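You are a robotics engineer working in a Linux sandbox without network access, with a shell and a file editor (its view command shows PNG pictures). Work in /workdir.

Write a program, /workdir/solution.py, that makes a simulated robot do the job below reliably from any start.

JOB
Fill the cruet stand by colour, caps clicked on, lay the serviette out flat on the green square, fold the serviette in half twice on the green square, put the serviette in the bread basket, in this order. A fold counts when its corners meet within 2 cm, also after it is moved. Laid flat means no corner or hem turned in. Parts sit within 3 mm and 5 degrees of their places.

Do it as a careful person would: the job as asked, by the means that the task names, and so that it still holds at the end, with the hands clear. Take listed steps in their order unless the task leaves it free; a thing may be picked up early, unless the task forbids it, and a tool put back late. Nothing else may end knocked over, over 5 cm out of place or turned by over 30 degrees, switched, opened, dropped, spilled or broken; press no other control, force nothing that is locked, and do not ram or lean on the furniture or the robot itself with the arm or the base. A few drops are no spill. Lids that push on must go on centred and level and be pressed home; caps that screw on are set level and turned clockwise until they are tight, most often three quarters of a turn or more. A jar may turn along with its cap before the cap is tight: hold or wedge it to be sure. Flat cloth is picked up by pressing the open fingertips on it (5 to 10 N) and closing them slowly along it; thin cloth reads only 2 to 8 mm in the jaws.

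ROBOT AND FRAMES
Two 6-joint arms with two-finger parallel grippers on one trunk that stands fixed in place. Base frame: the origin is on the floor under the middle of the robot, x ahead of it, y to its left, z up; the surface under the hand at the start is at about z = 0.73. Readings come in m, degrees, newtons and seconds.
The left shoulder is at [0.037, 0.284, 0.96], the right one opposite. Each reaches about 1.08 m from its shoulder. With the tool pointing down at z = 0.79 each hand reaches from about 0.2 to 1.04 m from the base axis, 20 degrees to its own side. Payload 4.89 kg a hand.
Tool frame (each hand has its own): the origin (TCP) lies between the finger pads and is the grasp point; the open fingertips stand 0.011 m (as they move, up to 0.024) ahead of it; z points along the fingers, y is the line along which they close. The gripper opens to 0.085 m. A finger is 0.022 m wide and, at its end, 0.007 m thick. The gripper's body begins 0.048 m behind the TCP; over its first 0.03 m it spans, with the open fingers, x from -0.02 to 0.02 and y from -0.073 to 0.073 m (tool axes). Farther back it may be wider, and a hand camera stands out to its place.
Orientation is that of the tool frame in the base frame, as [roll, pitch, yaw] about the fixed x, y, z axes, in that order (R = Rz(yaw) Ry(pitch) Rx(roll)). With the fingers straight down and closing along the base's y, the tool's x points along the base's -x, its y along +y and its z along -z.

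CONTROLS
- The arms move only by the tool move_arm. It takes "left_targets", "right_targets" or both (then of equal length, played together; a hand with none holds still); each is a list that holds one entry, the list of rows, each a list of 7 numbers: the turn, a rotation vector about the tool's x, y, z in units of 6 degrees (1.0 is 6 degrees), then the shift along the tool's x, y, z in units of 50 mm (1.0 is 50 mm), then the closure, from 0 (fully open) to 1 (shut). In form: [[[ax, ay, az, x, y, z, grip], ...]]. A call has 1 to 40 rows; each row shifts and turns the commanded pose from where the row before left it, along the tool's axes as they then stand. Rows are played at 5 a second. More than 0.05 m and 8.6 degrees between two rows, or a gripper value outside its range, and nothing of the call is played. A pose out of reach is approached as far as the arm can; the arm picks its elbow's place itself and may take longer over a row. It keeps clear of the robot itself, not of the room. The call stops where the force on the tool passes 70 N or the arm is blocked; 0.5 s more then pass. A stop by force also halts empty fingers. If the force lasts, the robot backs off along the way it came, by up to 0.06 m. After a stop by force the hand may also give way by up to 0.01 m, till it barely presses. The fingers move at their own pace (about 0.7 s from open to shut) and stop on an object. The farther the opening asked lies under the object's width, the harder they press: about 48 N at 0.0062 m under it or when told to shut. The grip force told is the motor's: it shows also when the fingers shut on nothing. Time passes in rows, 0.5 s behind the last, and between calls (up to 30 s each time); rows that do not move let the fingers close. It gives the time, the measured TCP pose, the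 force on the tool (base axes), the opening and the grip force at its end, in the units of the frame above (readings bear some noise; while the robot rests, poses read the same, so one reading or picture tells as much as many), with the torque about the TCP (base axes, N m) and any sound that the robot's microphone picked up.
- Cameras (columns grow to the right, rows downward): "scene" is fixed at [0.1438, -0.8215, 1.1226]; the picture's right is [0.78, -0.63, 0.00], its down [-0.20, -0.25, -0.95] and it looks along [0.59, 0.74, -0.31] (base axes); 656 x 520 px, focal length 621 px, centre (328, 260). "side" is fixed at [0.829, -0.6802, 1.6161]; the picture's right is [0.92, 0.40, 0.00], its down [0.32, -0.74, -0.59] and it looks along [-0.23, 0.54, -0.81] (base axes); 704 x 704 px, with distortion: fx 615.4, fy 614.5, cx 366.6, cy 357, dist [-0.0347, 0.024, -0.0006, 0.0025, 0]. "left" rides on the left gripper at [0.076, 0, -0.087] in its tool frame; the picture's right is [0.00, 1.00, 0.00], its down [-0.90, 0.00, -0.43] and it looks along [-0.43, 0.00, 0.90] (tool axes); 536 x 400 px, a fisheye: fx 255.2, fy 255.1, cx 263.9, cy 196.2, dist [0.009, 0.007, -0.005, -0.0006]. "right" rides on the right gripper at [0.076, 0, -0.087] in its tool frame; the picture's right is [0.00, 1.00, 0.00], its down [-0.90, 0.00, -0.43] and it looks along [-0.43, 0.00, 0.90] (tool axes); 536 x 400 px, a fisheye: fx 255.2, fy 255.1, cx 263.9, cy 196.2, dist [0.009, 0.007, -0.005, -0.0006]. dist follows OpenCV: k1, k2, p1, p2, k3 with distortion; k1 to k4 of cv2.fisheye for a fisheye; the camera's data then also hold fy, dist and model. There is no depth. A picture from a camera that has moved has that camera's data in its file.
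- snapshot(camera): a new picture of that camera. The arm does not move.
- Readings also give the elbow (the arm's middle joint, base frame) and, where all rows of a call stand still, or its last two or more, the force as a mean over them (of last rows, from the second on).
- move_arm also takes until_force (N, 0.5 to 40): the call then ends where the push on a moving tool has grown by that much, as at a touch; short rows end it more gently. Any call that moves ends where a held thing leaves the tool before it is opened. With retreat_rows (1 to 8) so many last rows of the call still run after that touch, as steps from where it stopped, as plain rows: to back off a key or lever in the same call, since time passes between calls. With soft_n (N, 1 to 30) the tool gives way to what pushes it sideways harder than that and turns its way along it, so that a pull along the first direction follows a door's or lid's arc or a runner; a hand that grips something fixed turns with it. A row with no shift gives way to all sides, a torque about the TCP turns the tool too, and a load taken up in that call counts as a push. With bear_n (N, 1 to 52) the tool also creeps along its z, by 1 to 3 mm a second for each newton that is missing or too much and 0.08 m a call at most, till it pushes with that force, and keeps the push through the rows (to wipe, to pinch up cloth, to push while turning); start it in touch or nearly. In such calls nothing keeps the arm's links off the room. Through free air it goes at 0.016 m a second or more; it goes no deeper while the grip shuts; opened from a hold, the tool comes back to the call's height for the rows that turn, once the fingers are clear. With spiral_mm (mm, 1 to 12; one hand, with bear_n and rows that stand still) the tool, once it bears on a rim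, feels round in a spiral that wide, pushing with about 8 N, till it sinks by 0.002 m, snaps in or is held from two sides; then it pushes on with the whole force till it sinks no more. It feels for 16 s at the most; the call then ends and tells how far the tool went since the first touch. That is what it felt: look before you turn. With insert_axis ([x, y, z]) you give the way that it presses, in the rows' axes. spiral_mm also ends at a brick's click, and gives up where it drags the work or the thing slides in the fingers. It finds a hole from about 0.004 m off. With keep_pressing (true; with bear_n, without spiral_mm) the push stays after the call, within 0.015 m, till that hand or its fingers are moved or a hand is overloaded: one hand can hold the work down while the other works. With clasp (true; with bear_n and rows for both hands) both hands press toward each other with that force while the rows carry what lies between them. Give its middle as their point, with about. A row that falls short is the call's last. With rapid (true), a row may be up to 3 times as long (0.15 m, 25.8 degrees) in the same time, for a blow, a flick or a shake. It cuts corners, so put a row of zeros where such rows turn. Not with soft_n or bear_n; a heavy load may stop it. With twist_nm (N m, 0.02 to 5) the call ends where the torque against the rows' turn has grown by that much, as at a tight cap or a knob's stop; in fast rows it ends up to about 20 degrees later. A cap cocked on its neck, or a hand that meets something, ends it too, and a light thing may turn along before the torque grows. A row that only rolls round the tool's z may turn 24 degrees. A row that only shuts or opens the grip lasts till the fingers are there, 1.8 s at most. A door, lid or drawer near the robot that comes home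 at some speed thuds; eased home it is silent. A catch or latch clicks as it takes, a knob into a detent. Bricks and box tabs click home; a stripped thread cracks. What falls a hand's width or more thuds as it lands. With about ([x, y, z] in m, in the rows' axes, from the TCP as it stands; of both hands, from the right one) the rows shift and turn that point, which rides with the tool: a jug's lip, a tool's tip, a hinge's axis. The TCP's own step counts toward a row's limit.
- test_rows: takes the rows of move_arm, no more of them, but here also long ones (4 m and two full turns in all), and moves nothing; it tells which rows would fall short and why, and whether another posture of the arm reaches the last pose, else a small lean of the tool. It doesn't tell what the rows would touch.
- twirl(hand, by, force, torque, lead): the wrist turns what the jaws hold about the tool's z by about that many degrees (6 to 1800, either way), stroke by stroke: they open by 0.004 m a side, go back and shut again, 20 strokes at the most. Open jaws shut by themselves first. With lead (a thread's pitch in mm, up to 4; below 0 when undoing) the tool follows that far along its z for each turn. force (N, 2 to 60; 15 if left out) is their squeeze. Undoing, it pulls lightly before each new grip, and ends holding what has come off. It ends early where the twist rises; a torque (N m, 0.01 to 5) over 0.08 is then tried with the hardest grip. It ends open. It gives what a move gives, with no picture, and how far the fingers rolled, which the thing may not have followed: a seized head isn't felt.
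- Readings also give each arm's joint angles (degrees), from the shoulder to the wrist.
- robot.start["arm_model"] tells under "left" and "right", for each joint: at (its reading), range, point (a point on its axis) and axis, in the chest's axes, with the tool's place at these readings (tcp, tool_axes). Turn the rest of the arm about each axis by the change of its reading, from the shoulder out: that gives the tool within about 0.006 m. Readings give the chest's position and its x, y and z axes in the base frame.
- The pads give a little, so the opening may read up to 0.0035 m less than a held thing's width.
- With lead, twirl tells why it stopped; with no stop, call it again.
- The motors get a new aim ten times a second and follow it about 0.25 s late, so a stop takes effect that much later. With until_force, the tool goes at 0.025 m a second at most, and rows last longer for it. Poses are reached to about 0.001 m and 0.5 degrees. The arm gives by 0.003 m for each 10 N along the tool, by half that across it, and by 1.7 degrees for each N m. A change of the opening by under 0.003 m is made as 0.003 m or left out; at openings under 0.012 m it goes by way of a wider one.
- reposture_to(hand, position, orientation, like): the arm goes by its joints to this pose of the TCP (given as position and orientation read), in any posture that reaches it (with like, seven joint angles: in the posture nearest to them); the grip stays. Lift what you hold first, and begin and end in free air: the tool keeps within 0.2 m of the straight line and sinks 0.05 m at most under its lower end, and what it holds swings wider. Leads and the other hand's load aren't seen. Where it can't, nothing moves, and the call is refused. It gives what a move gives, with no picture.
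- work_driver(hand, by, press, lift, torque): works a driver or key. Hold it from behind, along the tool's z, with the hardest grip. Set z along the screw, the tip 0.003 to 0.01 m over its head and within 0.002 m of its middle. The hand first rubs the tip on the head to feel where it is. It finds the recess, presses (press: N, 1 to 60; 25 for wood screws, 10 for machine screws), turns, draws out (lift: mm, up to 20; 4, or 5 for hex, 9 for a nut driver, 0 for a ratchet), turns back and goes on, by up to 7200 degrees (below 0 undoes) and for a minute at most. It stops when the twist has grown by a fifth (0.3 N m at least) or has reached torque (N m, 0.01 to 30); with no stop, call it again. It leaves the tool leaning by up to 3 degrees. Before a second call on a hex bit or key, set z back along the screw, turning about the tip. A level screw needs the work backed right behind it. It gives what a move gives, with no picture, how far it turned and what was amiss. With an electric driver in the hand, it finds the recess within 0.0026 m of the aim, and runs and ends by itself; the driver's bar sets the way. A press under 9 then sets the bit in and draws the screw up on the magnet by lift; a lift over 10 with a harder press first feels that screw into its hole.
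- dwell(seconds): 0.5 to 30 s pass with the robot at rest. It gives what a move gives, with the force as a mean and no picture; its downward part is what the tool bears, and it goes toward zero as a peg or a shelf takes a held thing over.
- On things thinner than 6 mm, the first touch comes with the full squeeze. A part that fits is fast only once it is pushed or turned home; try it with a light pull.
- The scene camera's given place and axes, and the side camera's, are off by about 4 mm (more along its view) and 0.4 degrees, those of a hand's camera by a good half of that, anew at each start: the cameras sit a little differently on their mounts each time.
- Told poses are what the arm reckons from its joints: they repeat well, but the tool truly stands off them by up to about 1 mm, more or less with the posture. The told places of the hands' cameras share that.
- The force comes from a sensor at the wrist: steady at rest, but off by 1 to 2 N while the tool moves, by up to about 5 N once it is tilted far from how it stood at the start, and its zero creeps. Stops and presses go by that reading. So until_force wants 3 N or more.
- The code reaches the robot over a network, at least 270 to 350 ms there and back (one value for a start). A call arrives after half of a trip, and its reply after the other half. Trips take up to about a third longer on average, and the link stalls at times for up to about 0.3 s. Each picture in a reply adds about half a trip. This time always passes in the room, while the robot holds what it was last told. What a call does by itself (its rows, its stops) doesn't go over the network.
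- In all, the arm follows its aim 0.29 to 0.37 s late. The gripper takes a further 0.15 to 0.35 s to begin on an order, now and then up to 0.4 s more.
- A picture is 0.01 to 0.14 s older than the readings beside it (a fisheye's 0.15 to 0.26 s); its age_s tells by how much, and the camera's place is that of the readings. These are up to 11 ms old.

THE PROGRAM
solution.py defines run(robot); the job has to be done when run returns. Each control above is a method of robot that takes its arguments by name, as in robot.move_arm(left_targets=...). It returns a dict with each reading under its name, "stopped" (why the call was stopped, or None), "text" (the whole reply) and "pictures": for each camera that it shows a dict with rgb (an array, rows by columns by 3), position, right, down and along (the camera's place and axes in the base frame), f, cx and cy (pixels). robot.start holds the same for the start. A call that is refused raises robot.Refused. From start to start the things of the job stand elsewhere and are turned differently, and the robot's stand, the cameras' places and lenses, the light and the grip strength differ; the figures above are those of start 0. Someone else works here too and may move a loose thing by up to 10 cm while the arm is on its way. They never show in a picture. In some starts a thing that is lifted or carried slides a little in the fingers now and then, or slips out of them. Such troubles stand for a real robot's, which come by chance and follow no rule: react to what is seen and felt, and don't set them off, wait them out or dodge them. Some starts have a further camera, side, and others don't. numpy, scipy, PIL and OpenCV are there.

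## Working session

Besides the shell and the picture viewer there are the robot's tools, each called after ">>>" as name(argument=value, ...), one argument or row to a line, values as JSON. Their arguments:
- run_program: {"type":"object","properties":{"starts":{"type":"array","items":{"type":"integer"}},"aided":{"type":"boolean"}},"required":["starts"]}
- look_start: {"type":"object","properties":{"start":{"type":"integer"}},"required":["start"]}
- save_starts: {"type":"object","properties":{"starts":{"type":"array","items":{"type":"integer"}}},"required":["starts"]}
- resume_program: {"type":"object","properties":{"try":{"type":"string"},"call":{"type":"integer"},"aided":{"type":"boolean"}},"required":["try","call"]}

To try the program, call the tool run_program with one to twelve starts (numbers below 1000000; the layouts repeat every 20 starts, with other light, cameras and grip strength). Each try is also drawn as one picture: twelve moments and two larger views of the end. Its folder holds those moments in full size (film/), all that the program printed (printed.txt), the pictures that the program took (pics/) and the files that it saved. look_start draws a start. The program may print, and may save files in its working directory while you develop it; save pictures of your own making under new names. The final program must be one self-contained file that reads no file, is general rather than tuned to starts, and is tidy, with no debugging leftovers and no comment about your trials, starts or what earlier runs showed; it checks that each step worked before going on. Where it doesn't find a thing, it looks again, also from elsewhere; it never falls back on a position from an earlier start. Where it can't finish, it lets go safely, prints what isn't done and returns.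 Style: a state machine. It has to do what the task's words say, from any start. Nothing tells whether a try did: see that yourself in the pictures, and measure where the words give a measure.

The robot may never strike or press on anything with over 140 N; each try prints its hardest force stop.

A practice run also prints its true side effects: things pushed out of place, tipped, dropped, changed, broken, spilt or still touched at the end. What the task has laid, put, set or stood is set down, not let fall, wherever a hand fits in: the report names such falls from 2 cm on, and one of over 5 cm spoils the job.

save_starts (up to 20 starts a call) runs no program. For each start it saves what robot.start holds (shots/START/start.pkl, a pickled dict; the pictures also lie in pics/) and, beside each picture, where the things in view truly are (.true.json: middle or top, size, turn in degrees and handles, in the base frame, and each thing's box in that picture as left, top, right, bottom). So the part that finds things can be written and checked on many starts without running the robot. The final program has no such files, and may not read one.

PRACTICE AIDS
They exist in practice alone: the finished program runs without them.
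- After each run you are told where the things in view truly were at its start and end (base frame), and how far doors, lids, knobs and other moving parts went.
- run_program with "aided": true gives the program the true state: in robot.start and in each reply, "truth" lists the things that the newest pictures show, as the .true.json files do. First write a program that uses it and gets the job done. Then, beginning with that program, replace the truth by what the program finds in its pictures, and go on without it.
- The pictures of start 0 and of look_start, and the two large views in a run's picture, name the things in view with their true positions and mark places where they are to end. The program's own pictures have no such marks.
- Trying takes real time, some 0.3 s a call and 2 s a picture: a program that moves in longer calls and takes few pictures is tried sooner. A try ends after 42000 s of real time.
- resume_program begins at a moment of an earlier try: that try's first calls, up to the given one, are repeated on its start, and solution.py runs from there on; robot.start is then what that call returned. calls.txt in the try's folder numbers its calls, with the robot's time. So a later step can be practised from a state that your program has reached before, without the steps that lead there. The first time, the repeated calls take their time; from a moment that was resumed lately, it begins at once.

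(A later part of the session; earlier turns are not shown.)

```bash
cd /workdir; sed -n 250,668p dev/p7_cloth.py
```

```text
    def pair(self, xy, height, apart):
        aside, crowd = self.green.axes[1], np.clip((0.21 - apart) * 200, 0, 22)
        return {h: self.fingers.pose(h, xy + SIGN[h] * aside * apart / 2, height, self.green.turn + self.yaws[h],
                                     -SIGN[h] * crowd * aside, level=height < 0.03) for h in HANDS}

    def top(self, apart):
        return self.pair(self.path[1][0], SIDE + 0.06, apart)

    def lift(self, grips):
        top = self.top(min(gap(grips["left"].tip, grips["right"].tip) - 0.005, 0.205))
        return {h: [grips[h].raised(0.02), self.fingers.arms.within_reach(h, grips[h].raised(0.26)), top[h]] for h in HANDS}

    def down(self, apart):
        stages = [self.pair(xy, height, apart) for xy, height in self.path]
        return {h: [stage[h] for stage in stages] for h in HANDS}


class Spreader:
    """Works a crumpled cloth flat on the green square, a step at a time."""

    def __init__(self, bench):
        self.bench, self.arms, self.fingers = bench, bench.arms, bench.fingers
        self.steps = []
        self.best = 0.0         # the largest area so far
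        self.stale = 0          # the steps since it last grew
        self.chance = np.random.default_rng(0)

    def streak(self, step):
        """How many times in a row this step was the last one taken."""
        return len(list(itertools.takewhile(step.__eq__, reversed(self.steps))))

    def step(self, cloth):
        self.best, self.stale = (cloth.area, 0) if cloth.area > self.best + 0.003 else (self.best, self.stale + 1)
        try:
            self.choose(cloth)
        except Slipped:
            self.set_down()

    def start_afresh(self):
        self.best, self.stale = 0.0, 0

    def choose(self, cloth):
        bench = self.bench
        if cloth.open and self.streak("square up") < 3 and self.square_up(cloth):
            return
        ear = cloth.dog_ear() if self.streak("lift") else None
        if ear and self.steps.count("peel") < 2 + 2 * self.steps.count("shake out"):
            return self.peel(*ear)
        if self.stale > 9 or bench.hand_for(bench.where) == "right":
            return self.shake_out(cloth)
        if min(self.streak("lift"), self.stale) < 2:
            if cloth.corners and not cloth.open:
                cloth = bench.look_again(cloth)
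            plan = self.plan_lift(cloth.hems())
            if not plan and self.stale:
                plan = self.plan_lift(cloth.part_hems(0.19 if self.stale < 3 else 0.14))
            if plan:
                return self.lift_and_lay(*plan)
        return self.tease(cloth)

    def square_up(self, cloth):
        """Slides two corners of an open cloth to their places, so that the rest is drawn flat behind them."""
        arms, green, options = self.arms, self.bench.green, []
        tips, ideal = cloth.squared()
        shift = green.centre - tips.mean(0)
        slack = np.array([(tip - place) @ c.inward for tip, place, c in zip(tips, ideal, cloth.corners)]).clip(0)
        for i in range(4):
            pair = [i, (i + 1) % 4]
            out = heading(green.facing(bearing(tips[pair].mean(0) - tips.mean(0))).turn)
            need, sideways = shift @ out, shift @ across(out)
            most = max(need, 0.025)
            middle = green.centre + out * np.clip(0.025 - need, 0, 0.028) - across(out) * (sideways - np.clip(sideways, -most, most))
            starts = [tips[k] + CORNER_PRESS * cloth.corners[k].inward for k in pair]
            ends = [middle + (SIDE / 2 + 0.002 - CORNER_PRESS / np.sqrt(2)) * (out + side * across(out)) for side in (-1, 1)]
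            options.append((need + 2 * slack[pair].sum(), middle, starts, ends))
        for _, middle, starts, ends in sorted(options, key=lambda option: -option[0])[:2]:
            order = np.argsort([-(start @ [0.5, 1]) for start in starts])
            tracks = {h: self.fingers.track(h, [starts[k], ends[k]], bearing(starts[k] - arms.base[h][:2]))
                      for h, k in zip(HANDS, order)}
            if self.bench.on_table(np.array(starts), 0.02).all() and self.fingers.can_follow(tracks):
                self.steps.append("square up")
                self.fingers.slide(tracks)
                self.bench.where = middle
                return True
        return False

    def tease(self, cloth):
        """Drags the cloth by a free corner, else by its rim, so that what lies tucked under it trails out."""
        self.steps.append("tease")
        bench, green, count, options = self.bench, self.bench.green, self.streak("tease"), []
        by_rim = count % 3 == 1 and cloth.area < 0.7 * SIDE ** 2
        core = cloth.core(0.014)
        nearest = cloth.outline[np.argmin(cloth.outline @ green.axes[0])]
        room = Square(green.point(0.02, -0.08), green.turn, (0.32, 0.48))
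        for way in map(heading, range(0, 360, 15)):
            grips = [(c.tip + CORNER_PRESS * c.inward, -(c.ahead, c.behind)[k] @ way + 0.3 * ((count + k) % 2))
                     for c in cloth.corners if -c.inward @ way > 0.2 for k in (0, 1)]
            if not grips or by_rim:
                grips = [(core[np.argmax(core @ way)], -2.0 if cloth.corners and not by_rim else 0.0)]
            for start, merit in grips:
                runs = [run for run in np.arange(0.04, 0.25, 0.01) if room.outside(start + run * way) < 0
                        and (way @ green.axes[0] >= 0 or bench.on_table(nearest + run * way, 0.04))]
                if runs and bench.on_table(start, 0.015):
                    end = start + max(runs) * way
                    options.append((merit + 5 * max(runs) - gap(end, room.centre) + 0.2 * self.chance.random(), start, end))
        if not options:
            raise Stuck("the serviette lies where it can't be dragged")
        _, start, end = max(options, key=lambda option: option[0])
        self.fingers.slide({"left": self.fingers.track("left", [start, end], wrap(bearing(end - start) + 90, 180))}, 0.02)
        bench.where = bench.where + 0.8 * (end - start)

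    def peel(self, spot, out):
        """Draws a corner that is folded under out over the table's edge and back, which strips it open."""
        self.steps.append("peel")
        green = self.bench.green
        turn = wrap(green.turn + 180 - bearing(out))
        shares = np.linspace(0, 1, 2 + int(abs(turn) / 25))
        pivot, radius = green.point(0.01, 0), 0.19
        arc = [pivot + radius * heading(bearing(out) + share * turn) for share in shares[1:]]
        first, last = yaws_for(turn)
        spots = [spot] + arc + [green.point(self.bench.edge + run, 0) for run in (0.01, 0.022, 0.034, 0.046, 0.062)]
        self.fingers.slide({"left": self.fingers.track("left", spots, list(first + shares * turn) + 5 * [last])}, 0.02)
        self.bench.where = green.centre

    def shake_out(self, cloth):
        """Lifts the cloth by one spot of its rim, so that its folds fall open."""
        self.steps.append("shake out")
        self.start_afresh()
        bench, box, core = self.bench, cloth.box(), cloth.core(0.02)
        hand, out = bench.hand_for(bench.where), box.axes[np.argmin(box.size)]
        out = out * np.sign(out.sum())
        spot, floor = box.centre + out * box.size.min() / 2 + across(out) * self.chance.uniform(-0.04, 0.04), 0.0
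        if bench.basket is not None and bench.basket.outside(core).min() < -0.04:
            spot, floor = bench.basket.centre, 0.006
        spot = core[np.argmin(np.linalg.norm(core - spot, axis=1))]
        first, last = yaws_for(wrap(90 - bearing(out)))
        grip = self.fingers.pose(hand, spot, floor, first, opening=PINCH, level=True)
        if self.fingers.approach({hand: grip}):
            self.fingers.pinch(hand, grip)
            self.sweep(hand, last)

    def sweep(self, hand, yaw):
        """Lays what hangs from one hand out along the table."""
        arms, fingers, green = self.arms, self.fingers, self.bench.green
        end, aim, aside = green.point(0.02, 0.1 if hand == "left" else -0.05), arms.aim[hand], green.axes[1]
        up = arms.within_reach(hand, aim.raised(max(TABLE + 0.34 - aim.tip[2], 0)))
        fingers.carry({hand: [up] + [fingers.pose(hand, xy, height, yaw) for xy, height in lay_path(end, -aside, 0.33)]}, 0.035)
        fingers.unpinch({hand: (0, 0)})
        self.bench.where = end - 0.17 * aside

    def plan_lift(self, hems):
        """The best way for both hands to take the ends of a hem and lay the cloth down again, or None."""
        arms, bench, plans = self.arms, self.bench, []
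        inset = CORNER_GRIP + 0.006 * (self.steps.count("slip") % 3)
        for a, b in hems:
            for corners, beyond in (({"left": a, "right": b}, 1), ({"left": b, "right": a}, -1)):
                turn = wrap(bearing(corners["left"].tip - corners["right"].tip) - 90)
                if -105 < turn < 75 and all(bench.on_table(c.tip + inset * c.inward, 0.03) for c in (a, b)):
                    merit = min(a.match, b.match) + 0.15 * beyond - abs(turn) / 500 - 20 * max(a.height, b.height)
                    plans.append((merit + 0.15 * self.stale * self.chance.random(), corners, beyond, turn))
        for _, corners, beyond, turn in sorted(plans, key=lambda plan: -plan[0]):
            crowd = np.clip((0.26 - gap(corners["left"].tip, corners["right"].tip)) * 170, 0, 24)
            grips, drifts, yaws = {}, {}, {}
            for hand, corner in corners.items():
                spot, yaw = corner.tip + inset * corner.inward, -SIGN[hand] * (90 - 45 * beyond)
                start = yaw + turn + wrap(bearing(corner.inward) - yaw - turn)
                azimuth = bearing(spot - arms.base[hand][:2])
                flip = 0 if abs(start - azimuth) < 145 else -180 * np.sign(start - azimuth)
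                grips[hand] = self.fingers.pose(hand, spot, 0, start + flip, crowd * corner.inward, PINCH, True)
                drifts[hand] = -SIGN[hand] * beyond * across(corner.inward) * PINCH / 2
                yaws[hand] = yaw + flip
            for aside in (0, -0.07, -0.14, -0.21):
                lay = Lay(self.fingers, bench.green, bench.green.point(0.02 * beyond, aside), beyond, yaws)
                lift, down = lay.lift(grips), lay.down(SIDE - 0.04)
                legs = {h: arms.over(h, grips[h])[1:] + lift[h] + down[h] for h in HANDS}
                if all(arms.reaches(h, pose) for h in HANDS for pose in legs[h]) and arms.can_go(legs):
                    return grips, drifts, lay
        return None

    def lift_and_lay(self, grips, drifts, lay):
        """Lifts the cloth by two corners, draws their hem taut and lays it down with the rest trailing out behind."""
        self.steps.append("lift")
        arms, fingers = self.arms, self.fingers
        if not fingers.approach(grips):
            return
        for hand in HANDS:
            fingers.pinch(hand, grips[hand], drift=drifts[hand])
        fingers.carry(lay.lift({h: arms.aim[h] for h in HANDS}), 0.035)
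        arms.move(lay.top(SIDE - 0.02), 0.005, until_force=3)
        if not all(map(fingers.holds, HANDS)):
            raise Slipped
        fingers.carry(lay.down(gap(arms.measured("left").tip, arms.measured("right").tip) - 0.005), 0.03)
        fingers.unpinch({h: 0.025 * unit(SIGN[h] * lay.green.axes[1] - lay.trail) for h in HANDS})
        self.bench.where = lay.centre

    def set_down(self):
        """After a slip, lays down whatever the hands still hold and takes them clear."""
        self.steps.append("slip")
        arms, fingers = self.arms, self.fingers
        shut = [h for h in HANDS if arms.aim[h].opening < 0.001]
        low = [h for h in shut if arms.measured(h).tip[2] < TABLE + 0.02 and np.linalg.norm(arms.aim[h].lean) < 45]
        keepers = [h for h in shut if h not in low and fingers.holds(h)][:1]
        if low:
            fingers.unpinch({h: (0, 0) for h in low})
        for hand in HANDS:
            if hand not in keepers:
                arms.move({hand: arms.aim[hand].spread(PINCH).raised(0.03)})
                if keepers:
                    arms.park(hand)
        for hand in keepers:
            try:
                self.sweep(hand, float(np.clip(arms.aim[hand].yaw, -90, 90)))
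            except Slipped:
                arms.move({hand: arms.aim[hand].spread(PINCH)})


# ---------------------------------------------------------------- folding the serviette

OVERHANG = 0.023            # so far the cloth stands out over the table's edge to be taken by its faces
CLEARANCE = 0.016           # from the table's edge to the middle of a fingertip that passes it
BITE = 0.021                # how far in from the cloth's side the fingertips take it
FOLD_OPENING, CARRY_OPENING = 0.06, 0.075
SLANTS = ((12, 12, 15), (12, 20, 15), (12, 12, 7), (6, 20, 15))     # left and right hand at the edge, right hand at the end


class Turnover:
    """The way of a hand that takes a near corner at the table's edge and turns it over onto the far one."""

    def __init__(self, bench, hand, near, far, layers, slants):
        side, green = SIGN[hand], bench.green
        beyond, high = {1: (-0.004, 0.06), 2: (0.003, 0.072)}[layers]
        start = np.array([bench.edge - CLEARANCE, near[1] - side * BITE])
        end = far + (start - near) * [-1, 1] + [beyond, -side * 0.003]
        first, last = (slants[0], 15) if hand == "left" else slants[1:]

        def scoop(share):
            turned = np.clip((share - 0.05) / 0.85, 0, 1)
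            way = green.turn - side * (90 - first + turned * (first + last))
            return Scoop(green.point(*(start + share * (end - start))), way, side * 180 * turned, 52 - 2 * turned)

        run, self.low = end[0] - start[0], 0.012
        self.first, self.last = scoop(0), scoop(1)
        self.arc = [self.first.pose(self.low, back=-0.003)] + [scoop(share).pose(height) for share, height in (
            (0.05, 0.028), (high / run, high), (0.5, high), (1 - 0.8 * (high - self.low) / run, high), (1, self.low))]


class Folder:
    """Folds the flat cloth from the table's edge and carries it to the basket; places are in the green square's axes."""

    def __init__(self, bench):
        self.bench, self.arms, self.fingers = bench, bench.arms, bench.fingers
        self.lanes = {}
        self.loose = 0.0        # the bearing from the folded cloth's middle to its loose hems or corners
        self.size = SIDE / 2    # the side of the cloth when folded twice

    def ends(self, cloth):
        """The near and far corners; those that hang over the edge are reckoned from the far ones."""
        green = self.bench.green
        near, far = ({h: green.local(pair[h]) for h in HANDS} for pair in cloth.ends(green.turn))
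        if self.bench.overhangs(cloth):
            near = {h: far[h] + SIDE * unit(near[h] - far[h]) for h in HANDS}
        return near, far

    def plan_fold(self, near, far, layers):
        for slants in SLANTS:
            turns = {h: Turnover(self.bench, h, near[h], far[h], layers, slants) for h in HANDS}
            if self.fingers.can_follow({h: turn.first.entry(FOLD_OPENING) + turn.arc for h, turn in turns.items()}):
                return turns
        return None

    def lane(self, layers):
        """Where across the green square both arms can best fold a cloth of so many layers."""
        if layers not in self.lanes:
            green, half = self.bench.green, SIDE / 2 / layers
            room = green.size[1] / 2 - half - 0.008
            lanes = np.linspace(-room, room, 7 * layers)
            ideal = lambda lane: [{h: np.array([self.bench.edge - OVERHANG + run, lane + SIGN[h] * half]) for h in HANDS}
                                  for run in (0, SIDE)]
            good = [lane for lane in lanes if self.plan_fold(*ideal(lane), layers)]
            if not good:
                raise Stuck("the arms can't reach round the table's edge")
            self.lanes[layers] = np.mean(good)
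        return self.lanes[layers]

    def slide_end(self, pair, outward, along, aside, inset):
        """Presses the cloth just inside a pair of corners and draws that end out to a place."""
        green, line = self.bench.green, pair["left"] - pair["right"]
        half = np.linalg.norm(line) / 2 - 0.02
        crowd = np.clip((0.2 - 2 * half) * 200, 0, 20)
        tracks = {}
        for h in HANDS:
            start = pair[h] + outward * inset * across(unit(line)) - SIGN[h] * 0.02 * unit(line)
            spots = [green.point(*start), green.point(along - outward * inset, aside + SIGN[h] * half)]
            tracks[h] = self.fingers.track(h, spots, green.turn, -SIGN[h] * crowd * green.axes[1])
        self.fingers.slide(tracks)
        self.bench.where = green.point(along - outward * SIDE / 2, aside)

    def to_edge(self, cloth, layers):
        self.slide_end(self.ends(cloth)[0], -1, self.bench.edge - OVERHANG, self.lane(layers), 0.04)

    def draw_back(self, cloth):
        far = self.ends(cloth)[1]
        self.slide_end(far, 1, SIDE / 2 - 0.01, (far["left"][1] + far["right"][1]) / 2, 0.025)

    def hangs_well(self, cloth, layers):
        """Whether the cloth lies square to the table's edge and stands out over it as it should."""
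        near, far = self.ends(cloth)
        return (cloth.roughness() < 0.014 and all(abs(gap(*pair.values()) - SIDE / layers) < 0.014 for pair in (near, far))
                and all(abs(self.bench.edge - near[h][0] - OVERHANG) < 0.009 and abs(near[h][1] - far[h][1]) < 0.02 for h in HANDS))

    def fold(self, cloth, layers):
        """Takes both near corners by their faces and lays them on the far ones."""
        arms, fingers = self.arms, self.fingers
        near, far = self.ends(cloth)
        turns = self.plan_fold(near, far, layers)
        if not turns:
            raise Slipped
        firsts, arcs = {h: turn.first for h, turn in turns.items()}, {h: turn.arc for h, turn in turns.items()}
        fingers.scoop(firsts, FOLD_OPENING)
        try:
            fingers.carry({h: arc[:2] for h, arc in arcs.items()}, 0.015)
            fingers.carry({h: arc[2:] for h, arc in arcs.items()}, 0.022)
        except Slipped:
            gone = int(np.argmin([np.linalg.norm(pose.p - arms.aim["left"].p) for pose in arcs["left"]]))
            if gone < len(arcs["left"]) - 1:
                arms.move({h: arcs[h][:max(gone, 1)][::-1] + [firsts[h].pose(0.001)] for h in HANDS}, 0.022)
                fingers.unscoop(firsts, FOLD_OPENING)
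                raise
        arms.move({h: arc[-1] for h, arc in arcs.items()}, 0.01)
        fingers.release({h: turn.last for h, turn in turns.items()}, turns["left"].low, 0.0)
        self.loose = 0.0 if layers == 1 else self.loose / 2
        self.bench.where = self.bench.green.point(*(far["left"] + far["right"]) / 2 - [SIDE / 4, 0])

    def askew(self, cloth):
        """The turn that would bring the halved cloth's loose hems to the right or, if they are near it, to the left."""
        box = cloth.box()
        self.loose = wrap(self.loose + wrap(box.turn + 90 * np.argmin(box.size) - self.bench.green.turn - self.loose, 180))
        turn = wrap(-90 - self.loose)
        return turn if abs(turn) < 120 else wrap(turn, 180)

    def turn_half(self, cloth):
        """Turns the halved cloth end on to the robot, with a fingertip near each of the two corners that lead."""
        green, turn = self.bench.green, 0.85 * self.askew(cloth)
        box = cloth.box().facing(green.turn + self.loose)
        arm = (box.size / 2 - 0.022) * [-np.sign(turn), 1] @ box.axes
        arm = arm * np.sign(arm @ heading(green.turn + 90 - turn / 2))
        shares = np.linspace(0, 1, 8)
        offsets = np.array([(np.linalg.norm(arm) + 0.0015 * share) * heading(bearing(arm) + share * turn) for share in shares])
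        for aside in self.lane(2) - np.arange(0, 0.16, 0.05):
            goal = green.point(-0.04, aside)
            middles = box.centre + np.outer(shares, goal - box.centre)
            tracks = {h: self.fingers.track(h, middles + SIGN[h] * offsets, -30 - 15 * SIGN[h] + (shares - 1) * turn) for h in HANDS}
            if self.fingers.can_follow(tracks):
                self.fingers.slide(tracks)
                self.loose, self.bench.where = self.loose + turn, goal
                return
        raise Stuck("the arms can't turn the folded serviette")

    def quarter(self, cloth):
        """The square of the cloth that is folded twice, described so that its loose corners are near right."""
        green, box = self.bench.green, cloth.box()
        if self.bench.overhangs(cloth):
            box = box.facing(green.turn)
            box = Square(box.point((box.size[0] - self.size) / 2, 0), box.turn, (self.size, box.size[1]))
        box = box.facing(green.turn + self.loose + 135)
        self.loose = box.turn - green.turn - 135
        if not self.bench.overhangs(cloth):
            self.size = box.size[0]
        return box

    def keeps_shape(self, cloth):
        """Whether the cloth that was folded twice is still a square of its size."""
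        return cloth.roughness() < 0.02 and np.abs(self.quarter(cloth).size - 0.152).max() < 0.018

    def corner_scoop(self, aside):
        green = self.bench.green
        return Scoop(green.point(self.bench.edge - CLEARANCE, aside + BITE), green.turn + 75, -180)

    def corners_to_edge(self, cloth):
        """Turns and slides the folded cloth under the open fingers, so that its loose corners stand out over the edge."""
        green, box = self.bench.green, self.quarter(cloth)
        turn = 1.08 * np.clip(wrap(green.turn - box.turn), -95, 95)
        asides = green.local(box.centre)[1] + np.array([0, -0.03, 0.03, -0.06, 0.06, -0.1, 0.1])
        aside = next((a for a in asides if all(self.fingers.can_follow({"right": self.corner_scoop(a - SIDE / 4 + off).entry(CARRY_OPENING)})
                                               for off in (-0.015, 0.015))), asides[0])
        goal = green.point(self.bench.edge - OVERHANG + self.size / 2, aside)
        pose = lambda xy, yaw: self.fingers.pose("left", xy, 0, green.turn + yaw, opening=FULL_OPEN, level=True)
        self.fingers.slide({"left": [pose(box.centre, -turn / 2), pose((box.centre + goal) / 2, turn / 2), pose(goal, turn / 2)]})
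        self.loose, self.bench.where = self.loose + turn, goal

    def loose_corner(self, cloth):
        """The loose corners' place if they stand out over the edge as they should, else None."""
        green, box = self.bench.green, self.quarter(cloth)
        corner = green.local(box.point(*-box.size / 2))
        return corner if abs(wrap(box.turn - green.turn)) < 10 and abs(self.bench.edge - corner[0] - OVERHANG - 0.002) < 0.009 else None

    def into_basket(self, corner):
        """Takes all four corners at once and draws the cloth over the basket's rim, so that it lands flat."""
        bench, arms, fingers, green = self.bench, self.arms, self.fingers, self.bench.green
        grip = self.corner_scoop(corner[1])
        arms.park("left")
        fingers.scoop({"right": grip}, CARRY_OPENING)
        lifted = lambda by, height: Scoop(grip.spot + by @ green.axes, green.turn + 70, -180, 48).pose(height)
        lookout = fingers.pose("right", bench.basket.point(0.06, 0.28), 0.25, green.turn - 15)
        fingers.carry({"right": [grip.pose(0.03), lifted((0.04, 0.03), 0.15), lifted((0.08, 0), 0.24), lookout]}, 0.03)
        seen = basket_in(bench.eyes.take("right"), bench.basket.centre)
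        if seen and gap(seen.centre, bench.basket.centre) > 0.015:
            bench.basket = seen
        basket, bench.where = bench.basket, bench.basket.centre
        scoops = [(Scoop(basket.point(along, aside), basket.turn + way, -180, 48), height) for along, aside, way, height in (
            (0.087, 0.179, 70, 0.23), (0.062, 0.135, 70, 0.17), (0.017, 0.057, 85, 0.11), (-0.02, -0.008, 97, 0.063),
            (-0.041, -0.043, 100, 0.039))]
        poses = [scoop.pose(height) for scoop, height in scoops]
        fingers.carry({"right": poses[:1]}, 0.03)
        if arms.move({"right": poses[1:]}, 0.013) and np.linalg.norm(arms.aim["right"].p - poses[-1].p) > 0.02:
            raise Slipped
        fingers.release({"right": scoops[-1][0]}, scoops[-1][1], 0.012)
```

>>> run_program(
  starts=[160,161,162,163,164,165,166,167],
  aided=true,
)

```text
start 160: the program ran to its end; ended at 650 s after 193 calls; force stops 0; side effects: cr pepper cap on the floor; picture: runs/032_start160/film.png
truly, at the start (base frame, m): cruet stand middle [0.687, -0.314, 0.742], turned -85.0 degrees; oil cruet middle [0.572, -0.446, 0.78], turned 171.0 degrees; vinegar cruet middle [0.581, -0.211, 0.78], turned -50.0 degrees; salt cruet middle [0.6, -0.296, 0.757], turned -78.0 degrees; pepper cruet middle [0.602, -0.362, 0.757], turned -83.0 degrees; oil cap middle [0.52, -0.245, 0.739], turned -112.0 degrees; vinegar cap middle [0.54, -0.332, 0.739], turned -131.0 degrees; salt cap middle [0.514, -0.389, 0.739], turned 83.0 degrees; pepper cap middle [0.551, -0.1, 0.739], turned 47.0 degrees; serviette middle [0.697, 0.045, 0.748], its own corners [[0.68, 0.114, 0.731], [0.627, 0.056, 0.731], [0.745, -0.075, 0.731], [0.783, 0.071, 0.731]], 28% lying open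; green square top [0.7, 0.35, 0.73], turned -90.0 degrees; basket top [0.853, -0.32, 0.734], turned -90.0 degrees; bread basket middle [0.853, -0.32, 0.75], turned -90.0 degrees
truly, at the end (base frame, m): cruet stand middle [0.688, -0.314, 0.742], turned -85.0 degrees; oil cruet middle [0.572, -0.446, 0.78], turned 171.0 degrees; vinegar cruet middle [0.581, -0.211, 0.78], turned -50.0 degrees; salt cruet middle [0.697, -0.41, 0.765], turned -113.0 degrees; pepper cruet middle [0.568, -0.014, 0.747], turned -152.0 degrees; oil cap middle [0.52, -0.245, 0.739], turned -112.0 degrees; vinegar cap middle [0.54, -0.332, 0.739], turned -131.0 degrees; salt cap middle [0.514, -0.389, 0.739], turned 83.0 degrees; pepper cap middle [0.749, -0.571, 0.022], turned -91.0 degrees; serviette middle [0.697, 0.045, 0.748], its own corners [[0.68, 0.114, 0.731], [0.627, 0.056, 0.731], [0.745, -0.075, 0.731], [0.783, 0.071, 0.731]], 28% lying open; green square top [0.7, 0.35, 0.73], turned -90.0 degrees; basket top [0.853, -0.32, 0.734], turned -90.0 degrees; bread basket middle [0.853, -0.32, 0.75], turned -90.0 degrees
take_stock pepper cruet [ 0.6   -0.296] {'centre': [0.568, -0.014, 0.747], 'tilt': 91}
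take_stock pepper cap [ 0.588 -0.09 ] {'centre': [0.586, -0.089, 0.739], 'tilt': 180}
take_stock pepper cap [ 0.588 -0.09 ] {'centre': [0.587, -0.089, 0.741], 'tilt': 180}
take_stock pepper cap False {'centre': [0.749, -0.571, 0.022], 'tilt': 90}
FAIL pepper cap Stuck('the pepper cap is not to be seen on the table') {'centre': [0.749, -0.571, 0.022], 'tilt': 90}
Sk.k..k.^<Sk.^<Sky 650 2236

start 161: the program ran to its end; ended at 813 s after 167 calls; force stops 1, the hardest at 81 N; side effects: none; picture: runs/032_start161/film.png
truly, at the start (base frame, m): cruet stand middle [0.681, -0.388, 0.742], turned -97.0 degrees; oil cruet middle [0.595, -0.475, 0.78], turned -90.0 degrees; vinegar cruet middle [0.588, -0.243, 0.78], turned -90.0 degrees; salt cruet middle [0.552, -0.298, 0.757], turned -91.0 degrees; pepper cruet middle [0.595, -0.4, 0.757], turned -90.0 degrees; oil cap middle [0.534, -0.352, 0.739], turned 7.0 degrees; vinegar cap middle [0.521, -0.442, 0.739], turned 92.0 degrees; salt cap middle [0.537, -0.5, 0.739], turned 41.0 degrees; pepper cap middle [0.515, -0.108, 0.739], turned -87.0 degrees; serviette middle [0.671, -0.053, 0.746], its own corners [[0.674, 0.008, 0.73], [0.61, -0.048, 0.731], [0.665, -0.182, 0.731], [0.75, -0.067, 0.731]], 31% lying open; green square top [0.7, 0.3, 0.73], turned -90.0 degrees; basket top [0.853, -0.37, 0.734], turned -90.0 degrees; bread basket middle [0.853, -0.37, 0.75], turned -90.0 degrees
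truly, at the end (base frame, m): cruet stand middle [0.681, -0.388, 0.742], turned -97.0 degrees; oil cruet middle [0.595, -0.475, 0.78], turned -90.0 degrees; vinegar cruet middle [0.592, -0.258, 0.78], turned -120.0 degrees; salt cruet middle [0.805, 0.064, 0.758], turned -97.0 degrees; pepper cruet middle [0.595, -0.4, 0.757], turned -90.0 degrees; oil cap middle [0.534, -0.352, 0.739], turned 7.0 degrees; vinegar cap middle [0.521, -0.442, 0.739], turned 92.0 degrees; salt cap middle [0.537, -0.5, 0.739], turned 41.0 degrees; pepper cap middle [0.515, -0.108, 0.739], turned -87.0 degrees; serviette middle [0.671, -0.053, 0.746], its own corners [[0.674, 0.008, 0.73], [0.61, -0.048, 0.731], [0.665, -0.182, 0.731], [0.75, -0.067, 0.731]], 31% lying open; green square top [0.7, 0.3, 0.73], turned -90.0 degrees; basket top [0.853, -0.37, 0.734], turned -90.0 degrees; bread basket middle [0.853, -0.37, 0.75], turned -90.0 degrees; folded t-shirt middle [1.11, -0.375, 0.761], turned 91.0 degrees; folded t-shirt middle [1.1, -0.379, 0.74], turned 89.0 degrees; teal t-shirt middle [1.082, 0.022, 0.752], its own corners (two of the hem, then the upper outer ends) [[1.124, 0.002, 0.731], [1.089, 0.036, 0.752], [1.166, -0.045, 0.733], [1.114, 0.096, 0.731]], the middle of its top edge [0.982, -0.056, 0.734], 24% lying open
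take_stock salt cruet False {'centre': [0.56, -0.194, 0.747], 'tilt': 91}
raise_part salt cruet [0.808 0.046] {'centre': [0.805, 0.064, 0.758], 'tilt': 0}
take_stock salt cruet [ 0.538 -0.501] {'centre': [0.805, 0.064, 0.758], 'tilt': 0}
take_stock salt cruet [ 0.538 -0.501] {'centre': [0.805, 0.064, 0.758], 'tilt': 0}
take_stock salt cruet [ 0.538 -0.5  ] {'centre': [0.805, 0.064, 0.758], 'tilt': 0}
take_stock salt cruet [ 0.538 -0.501] {'centre': [0.805, 0.064, 0.758], 'tilt': 0}
take_stock salt cruet [ 0.538 -0.501] {'centre': [0.805, 0.064, 0.758], 'tilt': 0}
take_stock salt cruet [0.804 0.065] {'centre': [0.805, 0.064, 0.758], 'tilt': 0}
FAIL salt cruet Stuck("the salt cruet won't go into its place") {'centre': [0.805, 0.064, 0.758], 'tilt': 0}
Sk.kyT.k.k.k.k.k.k 813 2676

start 162: the program ran to its end; ended at 513 s after 188 calls; force stops 0; side effects: none; picture: runs/032_start162/film.png
truly, at the start (base frame, m): cruet stand middle [0.695, -0.538, 0.742], turned -92.0 degrees; oil cruet middle [0.563, -0.619, 0.78], turned 42.0 degrees; vinegar cruet middle [0.61, -0.413, 0.78], turned -91.0 degrees; salt cruet middle [0.603, -0.482, 0.757], turned -111.0 degrees; pepper cruet middle [0.555, -0.543, 0.757], turned 14.0 degrees; oil cap middle [0.612, -0.537, 0.739], turned -120.0 degrees; vinegar cap middle [0.542, -0.388, 0.739], turned -100.0 degrees; salt cap middle [0.499, -0.615, 0.739], turned -14.0 degrees; pepper cap middle [0.516, -0.312, 0.739], turned 167.0 degrees; serviette middle [0.698, -0.195, 0.746], its own corners [[0.699, -0.14, 0.733], [0.633, -0.184, 0.731], [0.689, -0.316, 0.731], [0.784, -0.161, 0.731]], 32% lying open; green square top [0.7, 0.15, 0.73], turned -90.0 degrees; basket top [0.853, -0.52, 0.734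], turned -90.0 degrees
truly, at the end (base frame, m): cruet stand middle [0.695, -0.539, 0.742], turned -92.0 degrees; oil cruet middle [0.563, -0.619, 0.78], turned 42.0 degrees; vinegar cruet middle [0.61, -0.413, 0.78], turned -91.0 degrees; salt cruet middle [0.695, -0.575, 0.765], turned -84.0 degrees; pepper cruet middle [0.555, -0.543, 0.757], turned 14.0 degrees; oil cap middle [0.831, -0.244, 0.739], turned 146.0 degrees; vinegar cap middle [0.542, -0.388, 0.739], turned -100.0 degrees; salt cap middle [0.695, -0.575, 0.793], turned -95.0 degrees; pepper cap middle [0.516, -0.312, 0.739], turned 167.0 degrees; serviette middle [0.698, -0.195, 0.746], its own corners [[0.699, -0.14, 0.733], [0.633, -0.184, 0.731], [0.689, -0.316, 0.731], [0.784, -0.161, 0.731]], 32% lying open; green square top [0.7, 0.15, 0.73], turned -90.0 degrees; basket top [0.864, -0.656, 0.734], turned -62.0 degrees; teal t-shirt middle [1.082, -0.129, 0.752], its own corners (two of the hem, then the upper outer ends) [[1.124, -0.148, 0.731], [1.089, -0.114, 0.752], [1.166, -0.195, 0.733], [1.114, -0.054, 0.731]], the middle of its top edge [0.982, -0.206, 0.734], 24% lying open; folded t-shirt middle [1.11, -0.526, 0.761], turned 91.0 degrees; folded t-shirt middle [1.1, -0.53, 0.74], turned 89.0 degrees; bread basket middle [0.864, -0.656, 0.75], turned -62.0 degrees
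take_stock salt cruet False {'centre': [0.546, -0.23, 0.747], 'tilt': 91}
raise_part salt cruet [ 0.83  -0.102] {'centre': [0.83, -0.102, 0.758], 'tilt': 0}
take_stock salt cap [ 0.542 -0.253] {'centre': [0.544, -0.255, 0.739], 'tilt': 180}
turn_over salt cap [ 0.83  -0.102] {'centre': [0.83, -0.103, 0.739], 'tilt': 0}
flipped oil cap {'centre': [0.829, -0.245, 0.739], 'tilt': 180}
back oil cap {'centre': [0.831, -0.245, 0.739], 'tilt': 0}
Sk.kyT..k.T..T.T.< 513 1776

start 163: the program ran to its end; ended at 450 s after 138 calls; force stops 0; side effects: none; picture: runs/032_start163/film.png
truly, at the start (base frame, m): cruet stand middle [0.596, -0.388, 0.742], turned -87.0 degrees; oil cruet middle [0.493, -0.487, 0.78], turned -100.0 degrees; vinegar cruet middle [0.462, -0.246, 0.78], turned -96.0 degrees; salt cruet middle [0.508, -0.314, 0.757], turned -64.0 degrees; pepper cruet middle [0.473, -0.406, 0.757], turned 138.0 degrees; oil cap middle [0.451, -0.324, 0.739], turned -31.0 degrees; vinegar cap middle [0.397, -0.378, 0.739], turned 156.0 degrees; salt cap middle [0.422, -0.468, 0.739], turned 154.0 degrees; pepper cap middle [0.456, -0.158, 0.739], turned -132.0 degrees; serviette middle [0.564, -0.033, 0.746], its own corners [[0.553, 0.028, 0.731], [0.49, -0.031, 0.731], [0.534, -0.18, 0.731], [0.688, -0.049, 0.731]], 37% lying open; green square top [0.6, 0.3, 0.73], turned -90.0 degrees; basket top [0.753, -0.37, 0.734], turned -90.0 degrees; bread basket middle [0.753, -0.37, 0.75], turned -90.0 degrees
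truly, at the end (base frame, m): cruet stand middle [0.596, -0.388, 0.742], turned -87.0 degrees; oil cruet middle [0.493, -0.487, 0.78], turned -100.0 degrees; vinegar cruet middle [0.462, -0.246, 0.78], turned -96.0 degrees; salt cruet middle [0.598, -0.423, 0.765], turned -96.0 degrees; pepper cruet middle [0.473, -0.406, 0.757], turned 138.0 degrees; oil cap middle [0.451, -0.324, 0.739], turned -31.0 degrees; vinegar cap middle [0.397, -0.378, 0.739], turned 156.0 degrees; salt cap middle [0.753, -0.1, 0.752], turned 122.0 degrees; pepper cap middle [0.456, -0.158, 0.739], turned -132.0 degrees; serviette middle [0.738, -0.099, 0.74], its own corners [[0.711, -0.015, 0.731], [0.634, -0.13, 0.732], [0.732, -0.134, 0.731], [0.751, -0.145, 0.731]], 26% lying open; green square top [0.6, 0.3, 0.73], turned -90.0 degrees; basket top [0.774, -0.498, 0.734], turned -59.0 degrees; teal t-shirt middle [0.982, 0.022, 0.752], its own corners (two of the hem, then the upper outer ends) [[1.024, 0.002, 0.731], [0.989, 0.036, 0.752], [1.066, -0.045, 0.733], [1.014, 0.096, 0.731]], the middle of its top edge [0.882, -0.056, 0.734], 24% lying open; folded t-shirt middle [1.01, -0.375, 0.761], turned 91.0 degrees; folded t-shirt middle [1.0, -0.379, 0.74], turned 89.0 degrees; bread basket middle [0.774, -0.498, 0.75], turned -59.0 degrees
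take_stock salt cruet False {'centre': [0.566, -0.059, 0.748], 'tilt': 90}
raise_part salt cruet [ 0.729 -0.111] {'centre': [0.729, -0.112, 0.758], 'tilt': 0}
take_stock salt cap False {'centre': [0.566, -0.082, 0.747], 'tilt': 89}
raise_part salt cap [ 0.749 -0.112] {'centre': [0.753, -0.1, 0.752], 'tilt': 38}
take_stock salt cap False {'centre': [0.753, -0.1, 0.752], 'tilt': 38}
FAIL salt cap Stuck('the salt cap is not to be seen on the table') {'centre': [0.753, -0.1, 0.752], 'tilt': 38}
Sk.kyT..kyT.ky 450 1840

start 164: the program ran to its end; ended at 557 s after 188 calls; force stops 0; side effects: none; picture: runs/032_start164/film.png
truly, at the start (base frame, m): cruet stand middle [0.59, -0.396, 0.742], turned 83.0 degrees; oil cruet middle [0.478, -0.477, 0.78], turned -74.0 degrees; vinegar cruet middle [0.465, -0.205, 0.78], turned -88.0 degrees; salt cruet middle [0.505, -0.348, 0.757], turned -90.0 degrees; pepper cruet middle [0.461, -0.405, 0.757], turned -81.0 degrees; oil cap middle [0.492, -0.282, 0.739], turned -63.0 degrees; vinegar cap middle [0.416, -0.305, 0.739], turned 122.0 degrees; salt cap middle [0.414, -0.464, 0.739], turned -101.0 degrees; pepper cap middle [0.448, -0.147, 0.739], turned 120.0 degrees; serviette middle [0.513, -0.049, 0.746], its own corners [[0.515, 0.013, 0.73], [0.445, -0.025, 0.731], [0.518, -0.181, 0.731], [0.615, -0.102, 0.731]], 30% lying open; green square top [0.6, 0.3, 0.73], turned -90.0 degrees; basket top [0.753, -0.37, 0.734], turned -90.0 degrees; bread basket middle [0.753, -0.37, 0.75], turned -90.0 degrees
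truly, at the end (base frame, m): cruet stand middle [0.59, -0.397, 0.742], turned 84.0 degrees; oil cruet middle [0.58, -0.489, 0.788], turned 73.0 degrees; vinegar cruet middle [0.464, -0.205, 0.78], turned -88.0 degrees; salt cruet middle [0.505, -0.348, 0.757], turned -90.0 degrees; pepper cruet middle [0.461, -0.405, 0.757], turned -81.0 degrees; oil cap middle [0.58, -0.489, 0.838], turned -40.0 degrees; vinegar cap middle [0.416, -0.305, 0.739], turned 122.0 degrees; salt cap middle [0.729, 0.029, 0.739], turned -78.0 degrees; pepper cap middle [0.448, -0.147, 0.739], turned 120.0 degrees; serviette middle [0.517, -0.048, 0.742], its own corners [[0.514, 0.014, 0.731], [0.444, -0.023, 0.731], [0.518, -0.181, 0.731], [0.626, -0.102, 0.731]], 34% lying open; green square top [0.6, 0.3, 0.73], turned -90.0 degrees; basket top [0.755, -0.485, 0.734], turned -65.0 degrees; teal t-shirt middle [0.982, 0.022, 0.752], its own corners (two of the hem, then the upper outer ends) [[1.024, 0.002, 0.731], [0.989, 0.036, 0.752], [1.066, -0.045, 0.733], [1.014, 0.096, 0.731]], the middle of its top edge [0.882, -0.056, 0.734], 24% lying open; peg middle [1.045, 0.345, 0.738], turned 5.0 degrees
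take_stock oil cruet False {'centre': [0.534, -0.085, 0.751], 'tilt': 90}
raise_part oil cruet [ 0.727 -0.108] {'centre': [0.727, -0.108, 0.78], 'tilt': 0}
take_stock oil cap [ 0.546 -0.108] {'centre': [0.545, -0.109, 0.74], 'tilt': 175}
turn_over oil cap [ 0.727 -0.114] {'centre': [0.728, -0.116, 0.739], 'tilt': 0}
flipped salt cap {'centre': [0.729, 0.028, 0.739], 'tilt': 180}
back salt cap {'centre': [0.729, 0.029, 0.739], 'tilt': 0}
Sk.kyT..k.T..T.T.< 557 2066

start 165: the program ran to its end; ended at 718 s after 264 calls; force stops 1, the hardest at 72 N; side effects: none; picture: runs/032_start165/film.png
truly, at the start (base frame, m): cruet stand middle [0.704, -0.418, 0.742], turned 90.0 degrees; oil cruet middle [0.601, -0.533, 0.78], turned -145.0 degrees; vinegar cruet middle [0.518, -0.257, 0.78], turned -96.0 degrees; salt cruet middle [0.612, -0.398, 0.757], turned -97.0 degrees; pepper cruet middle [0.622, -0.463, 0.757], turned -69.0 degrees; oil cap middle [0.493, -0.369, 0.739], turned -6.0 degrees; vinegar cap middle [0.553, -0.431, 0.739], turned 85.0 degrees; salt cap middle [0.511, -0.543, 0.739], turned 179.0 degrees; pepper cap middle [0.567, -0.322, 0.739], turned 170.0 degrees; serviette middle [0.655, -0.082, 0.746], its own corners [[0.639, -0.023, 0.731], [0.591, -0.089, 0.731], [0.684, -0.202, 0.731], [0.78, -0.088, 0.731]], 31% lying open; green square top [0.7, 0.25, 0.73], turned -90.0 degrees; basket top [0.853, -0.42, 0.734], turned -90.0 degrees
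truly, at the end (base frame, m): cruet stand middle [0.704, -0.418, 0.742], turned 90.0 degrees; oil cruet middle [0.601, -0.533, 0.78], turned -145.0 degrees; vinegar cruet middle [0.516, -0.268, 0.78], turned -106.0 degrees; salt cruet middle [0.705, -0.383, 0.765], turned 107.0 degrees; pepper cruet middle [0.622, -0.463, 0.758], turned -69.0 degrees; oil cap middle [0.493, -0.369, 0.739], turned -6.0 degrees; vinegar cap middle [0.553, -0.431, 0.739], turned 85.0 degrees; salt cap middle [0.709, -0.444, 0.747], turned -12.0 degrees; pepper cap middle [0.567, -0.322, 0.739], turned 170.0 degrees; serviette middle [0.655, -0.082, 0.746], its own corners [[0.639, -0.023, 0.731], [0.591, -0.089, 0.731], [0.684, -0.202, 0.731], [0.78, -0.088, 0.731]], 31% lying open; green square top [0.7, 0.25, 0.73], turned -90.0 degrees; basket top [0.853, -0.42, 0.734], turned -90.0 degrees; bread basket middle [0.853, -0.42, 0.75], turned -90.0 degrees; teal t-shirt middle [1.082, -0.028, 0.752], its own corners (two of the hem, then the upper outer ends) [[1.124, -0.048, 0.731], [1.089, -0.014, 0.752], [1.166, -0.095, 0.733], [1.114, 0.046, 0.731]], the middle of its top edge [0.982, -0.106, 0.734], 24% lying open; folded t-shirt middle [1.11, -0.425, 0.761], turned 91.0 degrees; folded t-shirt middle [1.1, -0.429, 0.74], turned 89.0 degrees
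take_stock salt cruet False {'centre': [0.542, -0.201, 0.747], 'tilt': 91}
raise_part salt cruet [ 0.85  -0.162] {'centre': [0.85, -0.163, 0.758], 'tilt': 0}
take_stock salt cap [ 0.582 -0.194] {'centre': [0.581, -0.196, 0.739], 'tilt': 180}
take_stock salt cap [ 0.59  -0.441] {'centre': [0.59, -0.441, 0.739], 'tilt': 180}
take_stock salt cap [ 0.588 -0.441] {'centre': [0.587, -0.44, 0.741], 'tilt': 180}
take_stock salt cap [ 0.584 -0.441] {'centre': [0.584, -0.44, 0.739], 'tilt': 180}
take_stock salt cap False {'centre': [0.709, -0.444, 0.747], 'tilt': 0}
FAIL salt cap Stuck('the salt cap is not to be seen on the table') {'centre': [0.709, -0.444, 0.747], 'tilt': 0}
Sk.kyT..k.^<Sk.^<Sk.^<Sk.^<Sky 717 2466

start 166: the program ran to its end; ended at 199 s after 60 calls; force stops 0; side effects: none; picture: runs/032_start166/film.png
truly, at the start (base frame, m): cruet stand middle [0.595, -0.428, 0.742], turned -93.0 degrees; oil cruet middle [0.502, -0.518, 0.78], turned 84.0 degrees; vinegar cruet middle [0.5, -0.297, 0.78], turned -91.0 degrees; salt cruet middle [0.506, -0.378, 0.757], turned 110.0 degrees; pepper cruet middle [0.482, -0.454, 0.757], turned -108.0 degrees; oil cap middle [0.45, -0.362, 0.739], turned -65.0 degrees; vinegar cap middle [0.4, -0.486, 0.739], turned 48.0 degrees; salt cap middle [0.392, -0.54, 0.739], turned -14.0 degrees; pepper cap middle [0.446, -0.202, 0.739], turned 38.0 degrees; serviette middle [0.571, -0.112, 0.746], its own corners [[0.562, -0.04, 0.73], [0.495, -0.11, 0.731], [0.567, -0.246, 0.731], [0.692, -0.115, 0.731]], 34% lying open; green square top [0.6, 0.25, 0.73], turned -90.0 degrees; basket top [0.753, -0.428, 0.734], turned -91.0 degrees; bread basket middle [0.753, -0.428, 0.75], turned -91.0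 degrees; teal t-shirt middle [0.982, -0.028, 0.752], its own corners (two of the hem, then the upper outer ends) [[1.024, -0.048, 0.731], [0.989, -0.014, 0.752], [1.066, -0.095, 0.733], [1.014, 0.046, 0.731]], the middle of its top edge [0.882, -0.106, 0.734], 24% lying open
truly, at the end (base frame, m): cruet stand middle [0.595, -0.428, 0.742], turned -93.0 degrees; oil cruet middle [0.433, -0.153, 0.75], turned 151.0 degrees; vinegar cruet middle [0.5, -0.297, 0.78], turned -91.0 degrees; salt cruet middle [0.506, -0.378, 0.757], turned 110.0 degrees; pepper cruet middle [0.482, -0.454, 0.757], turned -108.0 degrees; oil cap middle [0.45, -0.362, 0.739], turned -65.0 degrees; vinegar cap middle [0.4, -0.486, 0.739], turned 48.0 degrees; salt cap middle [0.392, -0.54, 0.739], turned -14.0 degrees; pepper cap middle [0.462, -0.254, 0.739], turned -47.0 degrees; serviette middle [0.571, -0.112, 0.746], its own corners [[0.562, -0.04, 0.73], [0.495, -0.11, 0.731], [0.567, -0.246, 0.731], [0.692, -0.115, 0.731]], 34% lying open; green square top [0.6, 0.25, 0.73], turned -90.0 degrees; basket top [0.753, -0.428, 0.734], turned -91.0 degrees; bread basket middle [0.753, -0.428, 0.75], turned -91.0 degrees; teal t-shirt middle [0.982, -0.028, 0.752], its own corners (two of the hem, then the upper outer ends) [[1.024, -0.048, 0.731], [0.989, -0.014, 0.752], [1.066, -0.095, 0.733], [1.014, 0.046, 0.731]], the middle of its top edge [0.882, -0.106, 0.734], 24% lying open
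take_stock oil cruet False {'centre': [0.433, -0.153, 0.75], 'tilt': 90}
FAIL oil cruet Stuck('the oil cruet is not to be seen on the table') {'centre': [0.433, -0.153, 0.75], 'tilt': 90}
Sk.ky 198 657

start 167: the program ran to its end; ended at 506 s after 143 calls; force stops 2, the hardest at 70 N; side effects: none; picture: runs/032_start167/film.png
truly, at the start (base frame, m): cruet stand middle [0.699, -0.435, 0.742], turned -90.0 degrees; oil cruet middle [0.58, -0.533, 0.78], turned -82.0 degrees; vinegar cruet middle [0.6, -0.296, 0.78], turned -90.0 degrees; salt cruet middle [0.596, -0.36, 0.757], turned 22.0 degrees; pepper cruet middle [0.549, -0.432, 0.757], turned -109.0 degrees; oil cap middle [0.514, -0.29, 0.739], turned -108.0 degrees; vinegar cap middle [0.532, -0.374, 0.739], turned -35.0 degrees; salt cap middle [0.502, -0.526, 0.739], turned 5.0 degrees; pepper cap middle [0.532, -0.212, 0.739], turned -137.0 degrees; serviette middle [0.677, -0.117, 0.745], its own corners [[0.668, -0.062, 0.73], [0.601, -0.103, 0.731], [0.68, -0.248, 0.731], [0.766, -0.118, 0.731]], 33% lying open; green square top [0.7, 0.25, 0.73], turned -90.0 degrees; basket top [0.853, -0.42, 0.734], turned -90.0 degrees; bread basket middle [0.853, -0.42, 0.75], turned -90.0 degrees
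truly, at the end (base frame, m): cruet stand middle [0.699, -0.435, 0.742], turned -90.0 degrees; oil cruet middle [0.58, -0.533, 0.78], turned -82.0 degrees; vinegar cruet middle [0.599, -0.296, 0.78], turned -91.0 degrees; salt cruet middle [0.7, -0.531, 0.765], turned -9.0 degrees; pepper cruet middle [0.57, -0.158, 0.747], turned -151.0 degrees; oil cap middle [0.508, -0.288, 0.739], turned -112.0 degrees; vinegar cap middle [0.532, -0.374, 0.739], turned -35.0 degrees; salt cap middle [0.502, -0.526, 0.739], turned 5.0 degrees; pepper cap middle [0.746, -0.55, 0.747], turned 31.0 degrees; serviette middle [0.677, -0.117, 0.745], its own corners [[0.668, -0.062, 0.73], [0.601, -0.103, 0.731], [0.68, -0.248, 0.731], [0.766, -0.118, 0.731]], 33% lying open; green square top [0.7, 0.25, 0.73], turned -90.0 degrees; basket top [0.853, -0.42, 0.734], turned -90.0 degrees; bread basket middle [0.853, -0.42, 0.75], turned -90.0 degrees; folded t-shirt middle [1.11, -0.425, 0.761], turned 91.0 degrees; folded t-shirt middle [1.1, -0.429, 0.74], turned 89.0 degrees
take_stock pepper cruet [ 0.595 -0.359] {'centre': [0.57, -0.158, 0.747], 'tilt': 91}
take_stock pepper cap [ 0.531 -0.308] {'centre': [0.531, -0.307, 0.739], 'tilt': 180}
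take_stock pepper cap False {'centre': [0.746, -0.55, 0.747], 'tilt': 110}
FAIL pepper cap Stuck('the pepper cap is not to be seen on the table') {'centre': [0.746, -0.55, 0.747], 'tilt': 110}
Sk.k..k.^<Sky 505 1694
```

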